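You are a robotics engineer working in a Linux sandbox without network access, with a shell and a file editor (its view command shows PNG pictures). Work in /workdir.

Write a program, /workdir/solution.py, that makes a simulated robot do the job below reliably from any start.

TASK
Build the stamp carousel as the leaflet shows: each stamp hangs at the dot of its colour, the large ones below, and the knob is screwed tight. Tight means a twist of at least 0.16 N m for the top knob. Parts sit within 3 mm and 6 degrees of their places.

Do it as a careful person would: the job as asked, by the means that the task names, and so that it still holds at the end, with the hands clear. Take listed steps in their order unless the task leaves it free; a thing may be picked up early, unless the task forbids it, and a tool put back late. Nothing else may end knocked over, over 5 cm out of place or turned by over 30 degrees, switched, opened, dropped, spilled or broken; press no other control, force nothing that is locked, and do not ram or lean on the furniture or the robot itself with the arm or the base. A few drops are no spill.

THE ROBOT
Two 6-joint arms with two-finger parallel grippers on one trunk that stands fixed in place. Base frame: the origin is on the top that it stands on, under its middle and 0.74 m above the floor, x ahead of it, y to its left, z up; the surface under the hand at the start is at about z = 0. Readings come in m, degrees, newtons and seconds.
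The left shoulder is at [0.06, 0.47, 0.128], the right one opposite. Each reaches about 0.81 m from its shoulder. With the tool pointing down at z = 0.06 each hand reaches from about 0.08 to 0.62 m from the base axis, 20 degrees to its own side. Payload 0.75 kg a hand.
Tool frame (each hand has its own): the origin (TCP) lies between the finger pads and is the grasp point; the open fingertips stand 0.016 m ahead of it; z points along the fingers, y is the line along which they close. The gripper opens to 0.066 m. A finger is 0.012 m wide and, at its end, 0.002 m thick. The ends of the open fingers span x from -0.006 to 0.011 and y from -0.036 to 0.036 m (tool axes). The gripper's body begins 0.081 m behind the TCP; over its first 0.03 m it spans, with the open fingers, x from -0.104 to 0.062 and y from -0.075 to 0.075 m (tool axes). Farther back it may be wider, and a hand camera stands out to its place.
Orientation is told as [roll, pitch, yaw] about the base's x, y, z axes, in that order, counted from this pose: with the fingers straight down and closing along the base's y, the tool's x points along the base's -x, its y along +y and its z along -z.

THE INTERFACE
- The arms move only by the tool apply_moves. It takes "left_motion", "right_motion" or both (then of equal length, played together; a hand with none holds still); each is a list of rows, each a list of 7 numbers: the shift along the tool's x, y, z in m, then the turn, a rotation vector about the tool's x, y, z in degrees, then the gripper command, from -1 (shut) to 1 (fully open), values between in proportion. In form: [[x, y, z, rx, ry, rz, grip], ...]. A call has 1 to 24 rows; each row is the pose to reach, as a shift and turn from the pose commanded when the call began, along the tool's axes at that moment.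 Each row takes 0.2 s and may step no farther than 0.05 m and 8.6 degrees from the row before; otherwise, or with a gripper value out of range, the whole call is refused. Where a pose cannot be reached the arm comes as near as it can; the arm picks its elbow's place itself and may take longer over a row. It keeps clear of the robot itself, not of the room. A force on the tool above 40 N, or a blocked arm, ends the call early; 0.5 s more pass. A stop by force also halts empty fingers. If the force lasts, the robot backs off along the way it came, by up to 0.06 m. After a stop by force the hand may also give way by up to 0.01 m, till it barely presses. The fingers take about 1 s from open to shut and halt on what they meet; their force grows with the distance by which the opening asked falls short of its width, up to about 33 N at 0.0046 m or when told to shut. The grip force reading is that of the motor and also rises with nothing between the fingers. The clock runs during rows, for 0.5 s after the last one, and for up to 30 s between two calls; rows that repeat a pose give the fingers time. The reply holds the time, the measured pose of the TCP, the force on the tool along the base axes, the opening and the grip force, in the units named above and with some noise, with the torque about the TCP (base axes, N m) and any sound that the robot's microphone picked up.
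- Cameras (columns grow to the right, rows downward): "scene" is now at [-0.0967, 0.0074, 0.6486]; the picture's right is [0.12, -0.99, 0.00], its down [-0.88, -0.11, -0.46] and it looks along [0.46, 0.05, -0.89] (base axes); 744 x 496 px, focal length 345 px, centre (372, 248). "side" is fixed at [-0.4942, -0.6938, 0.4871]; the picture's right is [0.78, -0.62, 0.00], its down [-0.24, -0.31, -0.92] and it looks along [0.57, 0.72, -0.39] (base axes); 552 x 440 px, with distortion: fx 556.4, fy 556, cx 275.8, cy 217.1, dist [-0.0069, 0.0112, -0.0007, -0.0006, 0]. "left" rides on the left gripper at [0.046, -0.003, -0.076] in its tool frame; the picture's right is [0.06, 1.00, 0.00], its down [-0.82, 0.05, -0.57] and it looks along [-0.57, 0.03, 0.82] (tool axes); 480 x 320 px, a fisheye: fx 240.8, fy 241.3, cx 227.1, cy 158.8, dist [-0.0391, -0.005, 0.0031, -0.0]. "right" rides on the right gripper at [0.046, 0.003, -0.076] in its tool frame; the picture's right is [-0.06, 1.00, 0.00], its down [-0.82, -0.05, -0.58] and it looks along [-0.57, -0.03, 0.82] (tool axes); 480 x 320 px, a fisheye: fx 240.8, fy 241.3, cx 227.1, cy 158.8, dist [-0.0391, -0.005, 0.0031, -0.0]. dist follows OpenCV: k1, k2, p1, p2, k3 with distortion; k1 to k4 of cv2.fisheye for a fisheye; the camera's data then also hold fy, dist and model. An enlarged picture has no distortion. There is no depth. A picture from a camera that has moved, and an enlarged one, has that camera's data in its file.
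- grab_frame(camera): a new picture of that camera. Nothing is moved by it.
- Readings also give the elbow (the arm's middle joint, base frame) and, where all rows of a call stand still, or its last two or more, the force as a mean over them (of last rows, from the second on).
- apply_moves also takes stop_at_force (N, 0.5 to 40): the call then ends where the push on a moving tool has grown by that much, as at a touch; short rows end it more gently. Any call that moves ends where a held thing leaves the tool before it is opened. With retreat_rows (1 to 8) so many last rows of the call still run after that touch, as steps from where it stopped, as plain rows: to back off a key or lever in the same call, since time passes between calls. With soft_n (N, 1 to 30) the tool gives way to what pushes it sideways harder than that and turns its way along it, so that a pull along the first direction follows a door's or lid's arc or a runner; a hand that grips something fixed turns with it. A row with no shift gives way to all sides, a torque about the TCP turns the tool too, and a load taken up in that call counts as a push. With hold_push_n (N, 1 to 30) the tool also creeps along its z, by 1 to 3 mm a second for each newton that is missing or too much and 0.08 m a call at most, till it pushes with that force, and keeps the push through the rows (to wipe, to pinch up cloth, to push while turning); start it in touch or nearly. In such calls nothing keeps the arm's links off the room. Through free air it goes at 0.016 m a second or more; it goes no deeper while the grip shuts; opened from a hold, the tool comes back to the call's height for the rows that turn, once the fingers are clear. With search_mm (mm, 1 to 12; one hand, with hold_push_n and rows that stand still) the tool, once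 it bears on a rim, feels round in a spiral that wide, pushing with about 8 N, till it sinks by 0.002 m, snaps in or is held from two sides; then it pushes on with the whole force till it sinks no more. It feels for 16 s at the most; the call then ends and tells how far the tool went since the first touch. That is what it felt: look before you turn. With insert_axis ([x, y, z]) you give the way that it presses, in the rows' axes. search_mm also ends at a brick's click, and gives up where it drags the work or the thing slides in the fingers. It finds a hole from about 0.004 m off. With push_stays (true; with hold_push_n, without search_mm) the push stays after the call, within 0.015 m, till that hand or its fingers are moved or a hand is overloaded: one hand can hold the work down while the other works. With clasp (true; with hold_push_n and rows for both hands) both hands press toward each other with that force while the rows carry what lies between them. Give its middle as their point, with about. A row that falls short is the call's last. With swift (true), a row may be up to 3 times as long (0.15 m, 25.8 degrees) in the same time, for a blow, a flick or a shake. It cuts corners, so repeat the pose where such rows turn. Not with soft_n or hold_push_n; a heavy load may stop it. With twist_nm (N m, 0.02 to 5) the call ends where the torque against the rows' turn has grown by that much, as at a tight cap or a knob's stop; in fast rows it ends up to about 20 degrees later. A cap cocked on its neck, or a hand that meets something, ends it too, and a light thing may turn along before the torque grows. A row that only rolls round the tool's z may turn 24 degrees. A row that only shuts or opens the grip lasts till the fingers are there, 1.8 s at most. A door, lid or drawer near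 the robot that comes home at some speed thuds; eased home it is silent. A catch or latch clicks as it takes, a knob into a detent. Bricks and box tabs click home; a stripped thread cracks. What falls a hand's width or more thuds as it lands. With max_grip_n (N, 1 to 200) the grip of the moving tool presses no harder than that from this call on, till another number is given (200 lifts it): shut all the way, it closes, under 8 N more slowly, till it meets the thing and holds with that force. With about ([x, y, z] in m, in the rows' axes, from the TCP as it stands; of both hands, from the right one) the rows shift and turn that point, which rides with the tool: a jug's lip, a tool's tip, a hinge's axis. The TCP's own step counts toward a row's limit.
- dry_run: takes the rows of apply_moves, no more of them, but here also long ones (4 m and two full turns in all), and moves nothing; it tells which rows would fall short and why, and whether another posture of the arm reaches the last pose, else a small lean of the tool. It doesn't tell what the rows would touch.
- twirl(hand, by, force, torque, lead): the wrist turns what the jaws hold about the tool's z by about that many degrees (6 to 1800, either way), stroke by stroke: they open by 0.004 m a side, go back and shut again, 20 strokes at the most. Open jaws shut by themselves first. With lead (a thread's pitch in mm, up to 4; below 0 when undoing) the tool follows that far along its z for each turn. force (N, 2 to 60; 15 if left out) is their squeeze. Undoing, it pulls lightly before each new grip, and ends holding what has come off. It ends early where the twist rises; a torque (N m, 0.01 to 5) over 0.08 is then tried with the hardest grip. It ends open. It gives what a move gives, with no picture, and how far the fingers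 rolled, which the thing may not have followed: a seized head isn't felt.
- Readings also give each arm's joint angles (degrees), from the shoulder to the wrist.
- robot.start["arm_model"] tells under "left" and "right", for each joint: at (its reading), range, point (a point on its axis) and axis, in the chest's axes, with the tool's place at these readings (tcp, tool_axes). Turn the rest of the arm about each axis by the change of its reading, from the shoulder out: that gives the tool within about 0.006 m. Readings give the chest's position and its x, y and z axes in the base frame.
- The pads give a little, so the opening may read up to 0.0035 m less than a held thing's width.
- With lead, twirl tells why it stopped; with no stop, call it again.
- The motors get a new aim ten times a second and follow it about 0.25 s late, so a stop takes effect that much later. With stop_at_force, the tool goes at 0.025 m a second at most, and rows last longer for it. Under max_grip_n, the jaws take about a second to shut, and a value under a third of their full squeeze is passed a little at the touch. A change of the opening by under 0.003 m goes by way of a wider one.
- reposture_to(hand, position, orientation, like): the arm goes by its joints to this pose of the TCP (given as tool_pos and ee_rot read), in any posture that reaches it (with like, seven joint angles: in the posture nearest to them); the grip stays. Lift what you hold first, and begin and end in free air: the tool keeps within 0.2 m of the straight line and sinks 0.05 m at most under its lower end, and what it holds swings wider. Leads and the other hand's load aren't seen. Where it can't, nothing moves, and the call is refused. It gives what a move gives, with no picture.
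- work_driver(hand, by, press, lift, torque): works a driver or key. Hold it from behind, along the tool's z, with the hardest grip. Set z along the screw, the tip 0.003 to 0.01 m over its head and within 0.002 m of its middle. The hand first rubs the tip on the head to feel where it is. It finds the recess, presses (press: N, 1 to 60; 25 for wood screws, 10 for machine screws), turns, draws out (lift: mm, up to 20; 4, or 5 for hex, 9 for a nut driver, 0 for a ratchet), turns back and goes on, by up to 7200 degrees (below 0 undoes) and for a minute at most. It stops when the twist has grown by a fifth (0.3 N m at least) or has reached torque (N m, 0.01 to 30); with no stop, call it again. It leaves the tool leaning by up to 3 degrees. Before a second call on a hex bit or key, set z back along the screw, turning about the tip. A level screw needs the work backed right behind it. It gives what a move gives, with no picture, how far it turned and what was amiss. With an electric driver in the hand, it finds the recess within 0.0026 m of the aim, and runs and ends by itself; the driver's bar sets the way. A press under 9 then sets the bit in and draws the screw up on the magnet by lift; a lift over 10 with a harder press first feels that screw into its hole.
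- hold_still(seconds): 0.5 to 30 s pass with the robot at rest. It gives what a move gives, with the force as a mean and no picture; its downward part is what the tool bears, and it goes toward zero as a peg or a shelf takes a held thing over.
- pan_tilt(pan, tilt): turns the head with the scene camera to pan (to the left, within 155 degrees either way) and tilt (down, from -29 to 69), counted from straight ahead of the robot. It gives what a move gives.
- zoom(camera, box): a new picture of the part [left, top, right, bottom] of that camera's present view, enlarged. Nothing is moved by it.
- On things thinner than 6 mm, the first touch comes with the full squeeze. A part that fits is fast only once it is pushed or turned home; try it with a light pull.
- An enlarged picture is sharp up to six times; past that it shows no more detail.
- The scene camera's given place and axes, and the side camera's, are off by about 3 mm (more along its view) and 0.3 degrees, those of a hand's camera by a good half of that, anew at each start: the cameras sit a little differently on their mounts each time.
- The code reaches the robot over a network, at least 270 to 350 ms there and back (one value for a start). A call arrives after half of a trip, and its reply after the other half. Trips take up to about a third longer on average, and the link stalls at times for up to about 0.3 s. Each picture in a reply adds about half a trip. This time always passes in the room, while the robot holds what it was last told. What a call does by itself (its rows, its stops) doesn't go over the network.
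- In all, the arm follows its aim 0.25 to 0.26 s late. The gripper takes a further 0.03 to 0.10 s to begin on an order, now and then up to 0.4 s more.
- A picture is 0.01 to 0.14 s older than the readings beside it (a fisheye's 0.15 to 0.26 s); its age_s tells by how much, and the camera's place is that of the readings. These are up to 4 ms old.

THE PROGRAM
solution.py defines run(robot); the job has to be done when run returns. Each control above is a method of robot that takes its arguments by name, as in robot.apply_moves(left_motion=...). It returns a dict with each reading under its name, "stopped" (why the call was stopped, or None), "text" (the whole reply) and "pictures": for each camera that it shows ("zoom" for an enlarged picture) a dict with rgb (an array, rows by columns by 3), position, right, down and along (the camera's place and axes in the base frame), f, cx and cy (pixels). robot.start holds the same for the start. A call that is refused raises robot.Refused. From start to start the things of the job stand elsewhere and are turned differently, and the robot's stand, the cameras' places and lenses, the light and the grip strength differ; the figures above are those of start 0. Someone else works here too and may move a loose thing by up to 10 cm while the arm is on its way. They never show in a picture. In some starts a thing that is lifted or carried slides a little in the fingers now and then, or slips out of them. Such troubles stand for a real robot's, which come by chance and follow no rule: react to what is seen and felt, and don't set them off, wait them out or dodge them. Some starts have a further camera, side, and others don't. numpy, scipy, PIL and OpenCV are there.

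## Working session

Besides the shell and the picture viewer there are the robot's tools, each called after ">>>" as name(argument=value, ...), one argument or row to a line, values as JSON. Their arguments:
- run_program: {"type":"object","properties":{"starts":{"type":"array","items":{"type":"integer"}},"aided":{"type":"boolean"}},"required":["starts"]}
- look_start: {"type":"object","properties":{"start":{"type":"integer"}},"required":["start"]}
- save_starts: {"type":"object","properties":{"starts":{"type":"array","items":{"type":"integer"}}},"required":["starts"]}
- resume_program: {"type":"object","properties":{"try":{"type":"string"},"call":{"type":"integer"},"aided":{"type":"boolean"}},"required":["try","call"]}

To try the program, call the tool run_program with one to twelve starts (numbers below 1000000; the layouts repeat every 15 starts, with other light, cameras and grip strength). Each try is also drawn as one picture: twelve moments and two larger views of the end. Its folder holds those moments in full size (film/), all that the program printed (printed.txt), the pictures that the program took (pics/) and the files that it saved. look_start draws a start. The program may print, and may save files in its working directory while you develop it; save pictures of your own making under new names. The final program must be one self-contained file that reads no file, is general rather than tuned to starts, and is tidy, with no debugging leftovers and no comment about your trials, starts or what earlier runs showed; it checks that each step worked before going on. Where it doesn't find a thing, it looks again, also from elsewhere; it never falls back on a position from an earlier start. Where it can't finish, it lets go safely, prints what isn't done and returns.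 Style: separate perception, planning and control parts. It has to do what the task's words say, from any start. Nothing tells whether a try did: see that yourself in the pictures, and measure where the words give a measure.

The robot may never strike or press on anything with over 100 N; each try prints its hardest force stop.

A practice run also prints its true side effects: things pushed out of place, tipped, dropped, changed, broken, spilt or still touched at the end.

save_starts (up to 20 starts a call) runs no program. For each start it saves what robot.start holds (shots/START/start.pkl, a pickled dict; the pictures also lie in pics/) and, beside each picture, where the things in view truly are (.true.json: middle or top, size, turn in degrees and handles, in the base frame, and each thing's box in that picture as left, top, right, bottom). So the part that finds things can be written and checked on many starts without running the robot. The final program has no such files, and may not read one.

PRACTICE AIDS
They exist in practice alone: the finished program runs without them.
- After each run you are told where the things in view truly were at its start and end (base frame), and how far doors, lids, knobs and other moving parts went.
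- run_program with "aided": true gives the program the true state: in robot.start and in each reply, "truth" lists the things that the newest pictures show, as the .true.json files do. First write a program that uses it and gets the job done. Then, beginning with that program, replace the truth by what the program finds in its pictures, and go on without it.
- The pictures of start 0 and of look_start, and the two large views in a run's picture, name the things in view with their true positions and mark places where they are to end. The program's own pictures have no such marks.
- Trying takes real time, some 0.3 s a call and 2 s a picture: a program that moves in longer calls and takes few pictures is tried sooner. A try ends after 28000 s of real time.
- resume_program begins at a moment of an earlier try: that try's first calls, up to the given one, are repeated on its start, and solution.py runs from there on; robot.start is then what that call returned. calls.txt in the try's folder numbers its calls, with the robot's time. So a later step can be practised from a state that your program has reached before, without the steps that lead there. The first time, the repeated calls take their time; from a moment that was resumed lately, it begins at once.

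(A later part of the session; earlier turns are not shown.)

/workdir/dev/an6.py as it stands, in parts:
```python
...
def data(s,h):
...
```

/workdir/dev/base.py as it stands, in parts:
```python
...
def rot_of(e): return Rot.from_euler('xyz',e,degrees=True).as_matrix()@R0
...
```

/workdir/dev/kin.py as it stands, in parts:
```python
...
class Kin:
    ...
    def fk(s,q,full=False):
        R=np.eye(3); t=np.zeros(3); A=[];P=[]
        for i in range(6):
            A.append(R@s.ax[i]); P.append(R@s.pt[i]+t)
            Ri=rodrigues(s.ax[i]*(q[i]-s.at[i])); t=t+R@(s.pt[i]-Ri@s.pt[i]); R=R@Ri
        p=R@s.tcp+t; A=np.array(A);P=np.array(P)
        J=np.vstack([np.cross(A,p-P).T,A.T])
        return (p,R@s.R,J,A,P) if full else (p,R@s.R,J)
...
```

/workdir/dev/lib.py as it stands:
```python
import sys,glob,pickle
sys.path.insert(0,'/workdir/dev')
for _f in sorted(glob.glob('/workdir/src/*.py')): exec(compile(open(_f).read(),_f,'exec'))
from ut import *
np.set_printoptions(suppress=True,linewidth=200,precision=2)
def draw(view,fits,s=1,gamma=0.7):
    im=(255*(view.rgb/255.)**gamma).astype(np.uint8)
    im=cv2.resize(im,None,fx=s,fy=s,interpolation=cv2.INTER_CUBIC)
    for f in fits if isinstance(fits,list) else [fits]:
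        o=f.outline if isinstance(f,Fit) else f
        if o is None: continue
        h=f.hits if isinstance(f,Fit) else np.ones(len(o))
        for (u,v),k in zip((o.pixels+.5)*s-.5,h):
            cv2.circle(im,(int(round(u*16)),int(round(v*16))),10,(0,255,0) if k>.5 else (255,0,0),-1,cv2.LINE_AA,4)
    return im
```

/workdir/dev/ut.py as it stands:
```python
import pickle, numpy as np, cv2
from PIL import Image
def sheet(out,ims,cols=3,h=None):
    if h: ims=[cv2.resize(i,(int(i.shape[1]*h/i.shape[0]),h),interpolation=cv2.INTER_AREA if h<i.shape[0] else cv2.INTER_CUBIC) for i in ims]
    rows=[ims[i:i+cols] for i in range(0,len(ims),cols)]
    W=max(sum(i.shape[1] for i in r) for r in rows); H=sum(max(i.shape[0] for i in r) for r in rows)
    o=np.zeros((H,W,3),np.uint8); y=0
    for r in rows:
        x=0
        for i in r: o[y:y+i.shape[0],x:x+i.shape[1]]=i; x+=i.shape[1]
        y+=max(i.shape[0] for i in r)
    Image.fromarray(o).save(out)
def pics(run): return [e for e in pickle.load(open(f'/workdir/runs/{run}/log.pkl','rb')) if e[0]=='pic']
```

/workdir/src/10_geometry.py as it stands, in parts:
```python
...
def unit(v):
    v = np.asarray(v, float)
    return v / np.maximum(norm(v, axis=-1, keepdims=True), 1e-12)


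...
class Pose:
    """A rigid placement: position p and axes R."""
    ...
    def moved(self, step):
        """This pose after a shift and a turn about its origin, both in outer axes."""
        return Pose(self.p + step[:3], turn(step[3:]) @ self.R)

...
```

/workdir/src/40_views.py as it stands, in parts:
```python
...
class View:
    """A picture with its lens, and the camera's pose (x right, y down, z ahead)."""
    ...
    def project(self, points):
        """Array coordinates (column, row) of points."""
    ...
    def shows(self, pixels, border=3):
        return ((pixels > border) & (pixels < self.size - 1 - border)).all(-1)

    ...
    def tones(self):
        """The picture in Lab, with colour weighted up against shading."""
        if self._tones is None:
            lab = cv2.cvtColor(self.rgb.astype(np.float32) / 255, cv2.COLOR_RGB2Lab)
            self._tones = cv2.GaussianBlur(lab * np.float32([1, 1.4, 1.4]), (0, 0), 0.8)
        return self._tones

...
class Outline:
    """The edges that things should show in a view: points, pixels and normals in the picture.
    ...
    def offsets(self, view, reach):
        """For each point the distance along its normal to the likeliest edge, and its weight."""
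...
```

View /workdir/pics/a.png

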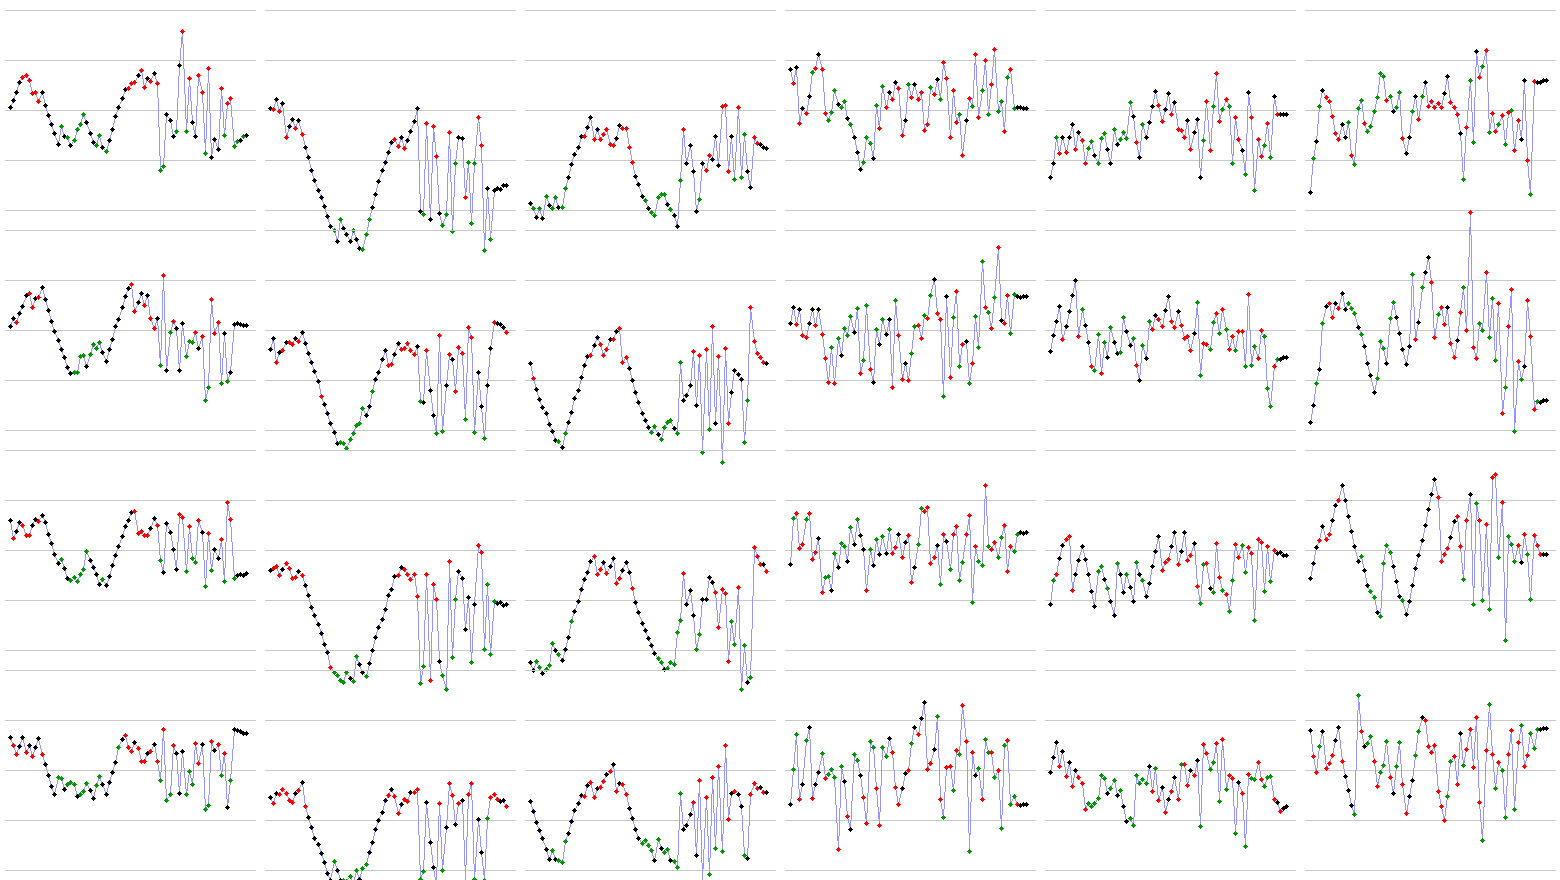

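```bash
cd /workdir; cat > dev/an7.py <<'E'
from an6 import *
C,Q=data(3,'right'); K=Kin(pickle.load(open(f'shots/3/start.pkl','rb')),'right')
p0,R0,J=K.fk(C[0]*DEG)
for c,q in list(zip(C,Q))[:34]:
    x=J@(q-C[0])*DEG; xc=J@(c-C[0])*DEG
    print('%.2f'%(c-C[0])[4],q-C[0],(x-xc)[:3]*1e3,(x-xc)[3:]/DEG)
E=[]
for s in (0,1,2,3,4,6):
    C,Q=data(s,'right'); E.append(np.diff((C-Q)[:46],axis=0))
print(np.corrcoef(np.vstack(E).T))
E
python3 dev/an7.py
```

```text
0.00 [-0.43  0.17  0.12  0.11  0.33 -0.22] [ 2.14 -2.22 -2.41] [-0.61  0.11 -0.29]
0.15 [-0.41  0.18  0.2  -0.01  0.2  -0.14] [ 3.09 -2.62 -2.48] [-0.48 -0.19 -0.18]
0.30 [-0.36  0.17  0.2   0.59  0.32 -0.13] [ 2.51 -2.91 -2.36] [-0.38  0.12 -0.33]
0.45 [-0.16  0.33  0.21  0.48  0.52  0.16] [ 2.18 -3.65 -3.53] [-0.63  0.01 -0.22]
0.60 [ 0.22  0.48  0.23 -0.01  0.62  0.88] [ 1.37 -4.04 -4.5 ] [-0.8  -0.22 -0.11]
0.75 [0.24 0.72 0.22 0.69 0.94 0.87] [ 0.72 -4.99 -6.29] [-1.11  0.24 -0.33]
0.90 [0.26 0.74 0.2  0.69 0.93 0.87] [ 1.5  -5.13 -5.99] [-0.99  0.02 -0.21]
1.05 [0.56 0.94 0.16 0.58 0.92 1.16] [ 0.72 -4.84 -6.73] [-1.03 -0.13 -0.  ]
1.20 [0.59 1.14 0.08 1.49 1.12 0.86] [-0.2  -4.95 -7.58] [-1.1   0.32 -0.06]
1.35 [0.6  1.18 0.   1.49 1.33 0.86] [ 0.58 -5.37 -7.45] [-1.17  0.13  0.05]
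1.50 [ 0.62  1.19 -0.05  1.49  1.33  0.87] [ 1.32 -5.34 -6.91] [-1.03 -0.11  0.18]
1.35 [ 0.63  1.23 -0.09  1.49  1.33  0.87] [ 0.48 -4.83 -7.19] [-1.12  0.13  0.07]
1.20 [ 0.62  1.23 -0.1   1.58  1.33  0.87] [-0.46 -4.49 -7.39] [-1.2   0.43 -0.09]
1.05 [ 0.65  1.21 -0.12  1.09  1.02  0.97] [-0.46 -3.32 -6.83] [-1.03  0.22 -0.  ]
0.90 [ 0.63  1.21 -0.12  0.59  1.04  1.08] [-0.34 -3.35 -7.16] [-1.24  0.09  0.02]
0.75 [ 0.62  1.2  -0.11  0.59  1.05  1.08] [-1.2  -3.14 -7.46] [-1.35  0.32 -0.08]
0.60 [ 0.66  1.19 -0.12  0.41  0.71  1.08] [-1.76 -1.8  -7.  ] [-1.13  0.32 -0.06]
0.45 [ 0.58  1.18 -0.11  0.49  0.71  0.97] [-2.26 -1.7  -7.3 ] [-1.24  0.57 -0.19]
0.30 [ 0.31  1.16  0.08  0.98  0.32 -0.42] [-2.24 -1.5  -7.94] [-1.18  0.49  0.39]
0.15 [ 0.16  1.2   0.08  1.17  0.31 -0.65] [-2.46 -1.33 -8.44] [-1.3   0.77  0.24]
-0.00 [ 0.12  1.07  0.16  0.29  0.09 -0.62] [-1.55 -1.24 -8.11] [-1.32  0.23  0.51]
-0.15 [-0.05  1.    0.28  0.29  0.01 -0.63] [-1.48 -1.58 -8.48] [-1.38  0.44  0.25]
-0.30 [-0.1   0.95  0.29  0.36  0.01 -0.74] [-2.11 -1.39 -8.51] [-1.44  0.68  0.14]
-0.45 [-0.26  0.88  0.31  0.38 -0.08 -1.04] [-1.94 -1.16 -8.27] [-1.43  0.74  0.13]
-0.60 [-0.27  0.85  0.43 -0.72 -0.47 -0.83] [-0.83 -0.8  -8.48] [-1.43  0.09  0.39]
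-0.75 [-0.28  0.78  0.49 -0.72 -0.49 -0.83] [-1.65 -0.78 -8.62] [-1.5   0.31  0.27]
-0.90 [-0.39  0.47  0.48 -0.73 -0.39 -0.93] [-1.82 -0.82 -7.02] [-1.4   0.44  0.14]
-1.05 [-0.46  0.45  0.55 -0.72 -0.6  -1.04] [-2.25 -0.37 -7.22] [-1.35  0.59  0.07]
-1.20 [-0.76  0.36  0.8  -0.52 -0.88 -1.74] [-1.67 -0.99 -8.  ] [-1.38  0.62  0.16]
-1.35 [-0.81  0.3   0.82 -0.52 -0.87 -1.92] [-2.28 -0.94 -8.11] [-1.48  0.76  0.17]
-1.50 [-0.83  0.25  0.87 -1.4  -0.99 -1.83] [-1.48 -0.9  -8.1 ] [-1.61  0.26  0.41]
-1.35 [-0.83  0.24  0.93 -1.4  -1.07 -1.83] [-0.6  -1.24 -8.  ] [-1.48  0.03  0.51]
-1.20 [-0.84  0.18  0.98 -1.43 -1.1  -1.35] [ 0.31 -1.77 -7.67] [-1.3   0.01  0.2 ]
-1.05 [-0.82  0.16  0.99 -0.8  -0.98 -1.13] [-0.11 -2.18 -7.52] [-1.16  0.43 -0.17]
[[ 1.    0.34 -0.31 -0.39  0.06  0.65]
 [ 0.34  1.   -0.6   0.12  0.3   0.1 ]
 [-0.31 -0.6   1.   -0.12 -0.5  -0.17]
 [-0.39  0.12 -0.12  1.    0.27 -0.65]
 [ 0.06  0.3  -0.5   0.27  1.    0.07]
 [ 0.65  0.1  -0.17 -0.65  0.07  1.  ]]
```

```bash
cd /workdir; cat > dev/an8.py <<'E'
from lib import *
from base import rot_of
ims=[]
for s,h in ((0,'left'),(3,'left')):
    L=pickle.load(open(f'runs/006_start{s}/log.pkl','rb'))
    for e in L:
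        if e[0]!='pic': r=e[4]; continue
        if e[1]!=h: continue
        v=View(e[4]); tool=Pose(r[h+'_tool_pos'],rot_of(r[h+'_ee_rot'])); v.pose=tool.inv()@v.told
        w=e[3][1]; g=v.tones[...,0]; m=(g<(np.percentile(g,10)+np.percentile(g,75))/2).astype(np.uint8)
        im=(255*(v.rgb/255.)**.5).astype(np.uint8)
        for c in cv2.findContours(m,cv2.RETR_LIST,cv2.CHAIN_APPROX_NONE)[0]:
            if len(c)<100: continue
            a=cv2.approxPolyDP(c,1.5,True)[:,0]
            if s==0 and len(ims)<3: print(w,a[v.shows(a,-1)].tolist())
        for X in ([.011,1,.016],[-.006,1,.016],[0,1,0]):
            for sg in (1,-1): cv2.circle(im,tuple(np.rint(v.project(np.array(X)*[1,sg*w/2,1])).astype(int)),2,(255,0,0),-1)
        ims.append(im)
    ims.pop()
print(v.pose.p,v.pose.R)
sheet('pics/a.png',ims,4)
E
python3 dev/an8.py
```

```text
0.066 [[148, 185], [141, 185], [0, 218], [0, 299], [24, 297], [78, 258], [81, 259], [18, 327], [0, 352], [0, 479], [11, 479], [22, 459], [30, 459], [40, 455], [57, 435], [150, 212], [151, 202]]
0.066 [[479, 65], [423, 180], [401, 219], [327, 195], [322, 195], [317, 213], [317, 219], [344, 301], [351, 329], [355, 336], [388, 440], [396, 454], [403, 461], [411, 465], [421, 466], [427, 479], [479, 479], [479, 386], [464, 399], [461, 397], [433, 342], [381, 272], [389, 276], [433, 314], [479, 321], [479, 247], [425, 229], [408, 221], [424, 192], [425, 183], [432, 165], [479, 74]]
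0.066 [[0, 15], [1, 63], [4, 66], [21, 116], [32, 141], [29, 131], [30, 116], [24, 102], [20, 84], [23, 81], [18, 79], [18, 74], [22, 71], [21, 69], [15, 70], [18, 65], [16, 56], [14, 59], [11, 53], [14, 52], [11, 51], [9, 45], [11, 41], [7, 42], [4, 38], [8, 35], [7, 28]]
0.0331 [[359, 313], [392, 319], [404, 327], [408, 337], [408, 344], [390, 370], [387, 369], [373, 338], [358, 315]]
0.0331 [[100, 303], [101, 306], [82, 330], [67, 355], [54, 332], [57, 317], [64, 309], [69, 307]]
0.0331 [[191, 187], [61, 226], [31, 237], [0, 234], [0, 479], [100, 479], [105, 462], [114, 459], [121, 451], [131, 428], [192, 215], [193, 198]]
0.0331 [[479, 65], [394, 237], [285, 193], [280, 193], [277, 209], [278, 224], [321, 432], [331, 458], [336, 463], [344, 465], [347, 479], [479, 479], [479, 255], [433, 256], [397, 238], [419, 202], [427, 175], [479, 73]]
0.0331 [[0, 28], [0, 57], [31, 139], [28, 129], [29, 118], [16, 81], [11, 58], [7, 53], [6, 44], [1, 36], [2, 30]]
0.0199 [[208, 188], [93, 227], [67, 238], [0, 232], [0, 316], [7, 314], [8, 318], [11, 317], [13, 320], [0, 320], [0, 479], [134, 479], [138, 462], [146, 458], [156, 436], [209, 214]]
0.0199 [[479, 64], [390, 247], [270, 193], [263, 192], [261, 218], [296, 435], [304, 459], [314, 466], [316, 479], [479, 479], [479, 257], [465, 253], [401, 254], [391, 247], [419, 201], [423, 185], [435, 157], [479, 73]]
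0.0199 [[0, 43], [0, 59], [30, 137], [28, 116], [6, 50]]
[ 0.05 -0.   -0.08] [[ 0.06 -0.82 -0.57]
 [ 1.    0.05  0.03]
 [ 0.   -0.57  0.82]]
```

View /workdir/pics/a.png

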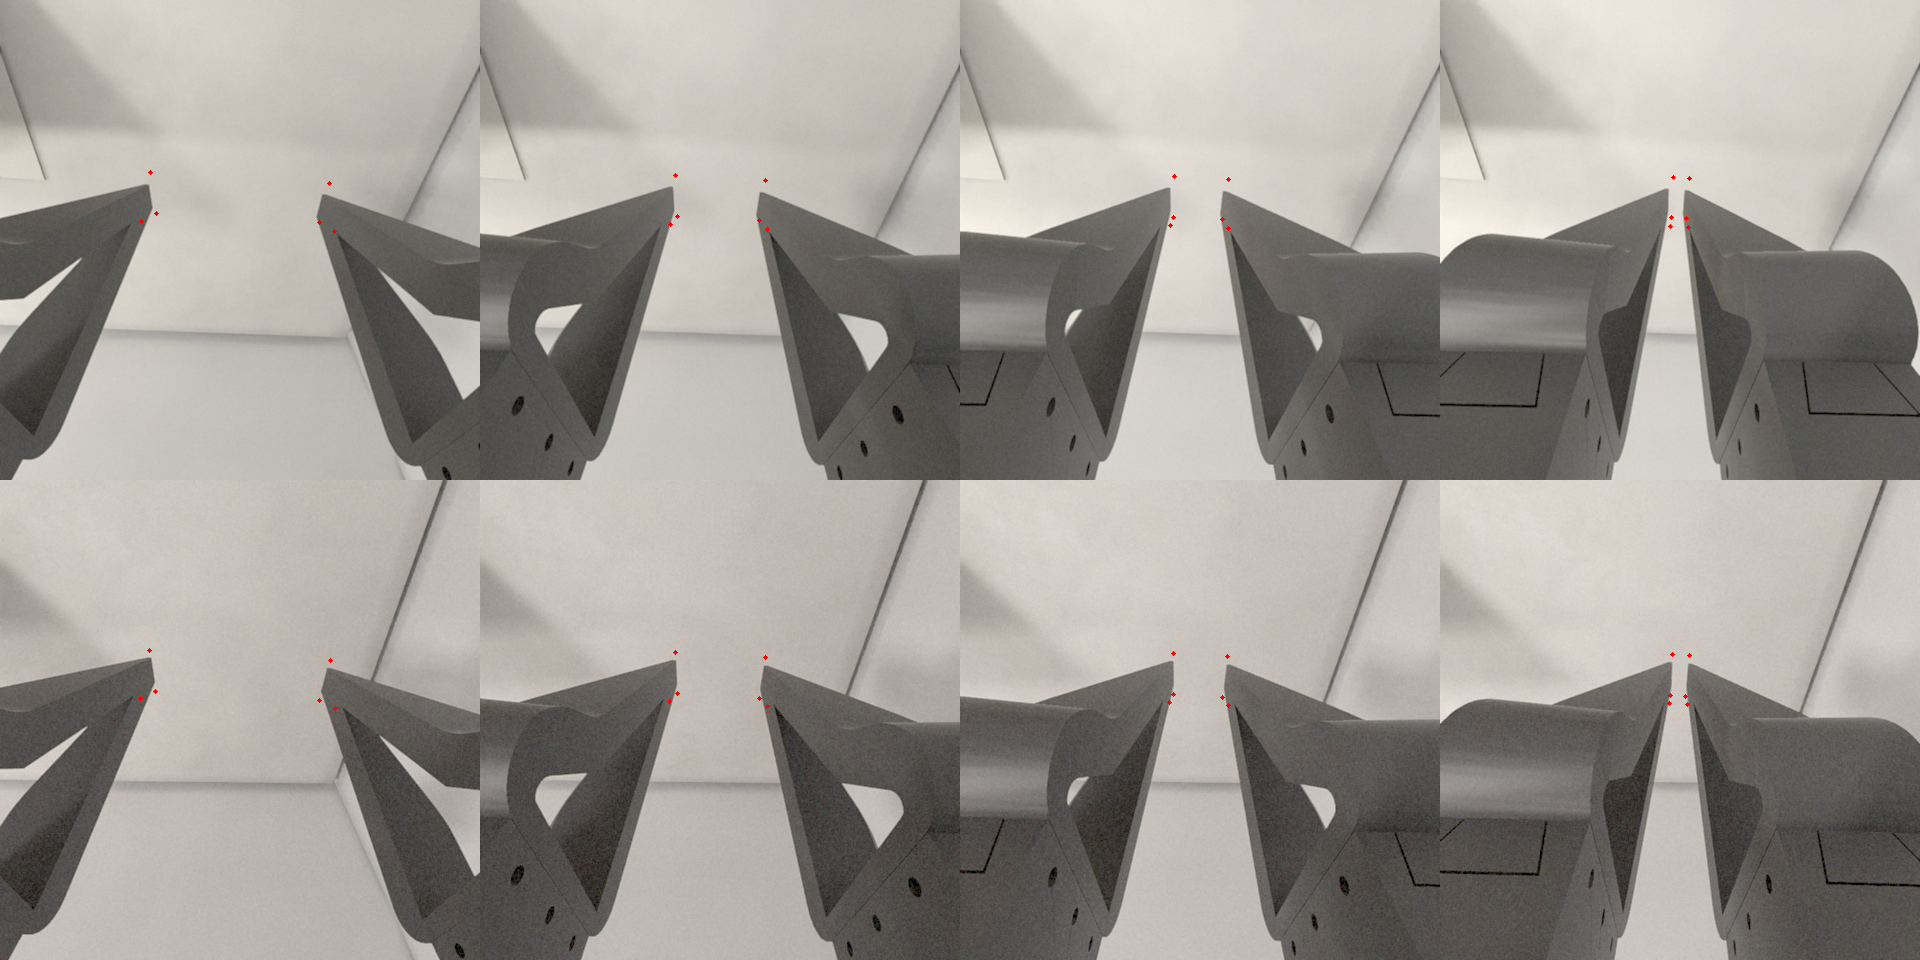

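```bash
cd /workdir; cat > dev/an8.py <<'E'
from lib import *
from base import rot_of
from scipy.optimize import least_squares
V=[]
for s in (0,1,2,3,4,6):
    L=pickle.load(open(f'runs/006_start{s}/log.pkl','rb'))
    for e in L:
        if e[0]!='pic': r=e[4]; continue
        h=e[1]; v=View(e[4]); tool=Pose(r[h+'_tool_pos'],rot_of(r[h+'_ee_rot'])); v.pose=v.told=tool.inv()@v.told
        V.append((v,e[3][1],len(V)//5))
C0=np.array([[-21,3,-42],[-6,0,16],[6,0,16],[6,2,16],[16,17,-22]],float)
seg=[(0,1,25),(1,2,8),(3,4,20)]
def pts(C,w):
    P=[];T=[]
    for sg in (1,-1):
        for a,b,n in seg:
            t=np.linspace(.12,.88,n)[:,None]; P.append(((C[a]+(C[b]-C[a])*t)*1e-3+[0,w/2,0])*[1,sg,1]); T.append(np.tile(unit(C[b]-C[a])*[1,sg,1],(n,1)))
    return np.vstack(P),np.vstack(T)
x=np.r_[C0.ravel(),np.zeros(72)]; sd=np.r_[[1.5e-3]*3,[.17*DEG]*3]
for reach in (16,10,5,3):
    obs=[]
    for v,w,k in V:
        v.pose=v.told.moved(x[15+6*k:21+6*k]*sd); P,T=pts(x[:15].reshape(5,3),w); o=Outline.__new__(Outline); o.pixels=v.project(P); o.ways=unit(v.project(P+1e-4*T)-o.pixels); o.normals=o.ways[:,::-1]*[-1,1]
        off,sure=o.offsets(v,reach); obs.append((o.pixels+off[:,None]*o.normals,o.normals,sure))
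    def res(x):
        R=[]
        for (v,w,k),(u,n,su) in zip(V,obs):
            v.pose=v.told.moved(x[15+6*k:21+6*k]*sd); d=((v.project(pts(x[:15].reshape(5,3),w)[0])-u)*n).sum(1); R.append(su*d/(1+(d/reach*4)**2)**.35)
        return np.r_[np.concatenate(R),x[15:]*2,(x[:15]-C0.ravel())/np.array([5,5,.1,3,3,1,3,3,1,3,3,1,5,5,.1])]
    r=least_squares(res,x); x=r.x; print(r.cost,np.median(np.abs(r.fun)))
print(x[:15].reshape(5,3)); c=x[15:].reshape(-1,6)*sd; print(np.c_[c[:,:3]*1e3,c[:,3:]/DEG])
E
python3 dev/an8.py
```

```text
1775.8830037767461 0.21053011762777993
405.52918478924533 0.15920375830906125
322.7758854885872 0.14465709344149907
268.6337680040783 0.13984739211007285
[[-22.3    5.79 -42.  ]
 [ -1.42  -0.05  15.67]
 [  6.07  -0.01  15.71]
 [  8.36   1.45  16.01]
 [ 16.01  18.26 -22.  ]]
[[ 2.29  1.15 -1.27 -0.13  0.06  0.05]
 [ 0.02 -0.7   1.37  0.03  0.02  0.19]
 [-0.92 -0.02 -1.24 -0.05 -0.06  0.01]
 [-0.19 -1.02  2.18  0.14  0.01  0.05]
 [-3.9  -0.28  2.26 -0.07 -0.05 -0.04]
 [ 0.1   0.1   1.16  0.08 -0.01 -0.02]
 [ 0.7  -0.15 -1.23 -0.05  0.03 -0.08]
 [ 1.71  0.32 -1.94  0.05 -0.01 -0.09]
 [ 0.07 -0.29 -0.09  0.02 -0.01 -0.07]
 [ 2.02  0.57 -1.62  0.04  0.01  0.07]
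 [-2.01 -1.94  1.07 -0.05  0.03 -0.03]
 [-0.3   0.79 -0.37  0.12 -0.03  0.04]]
```

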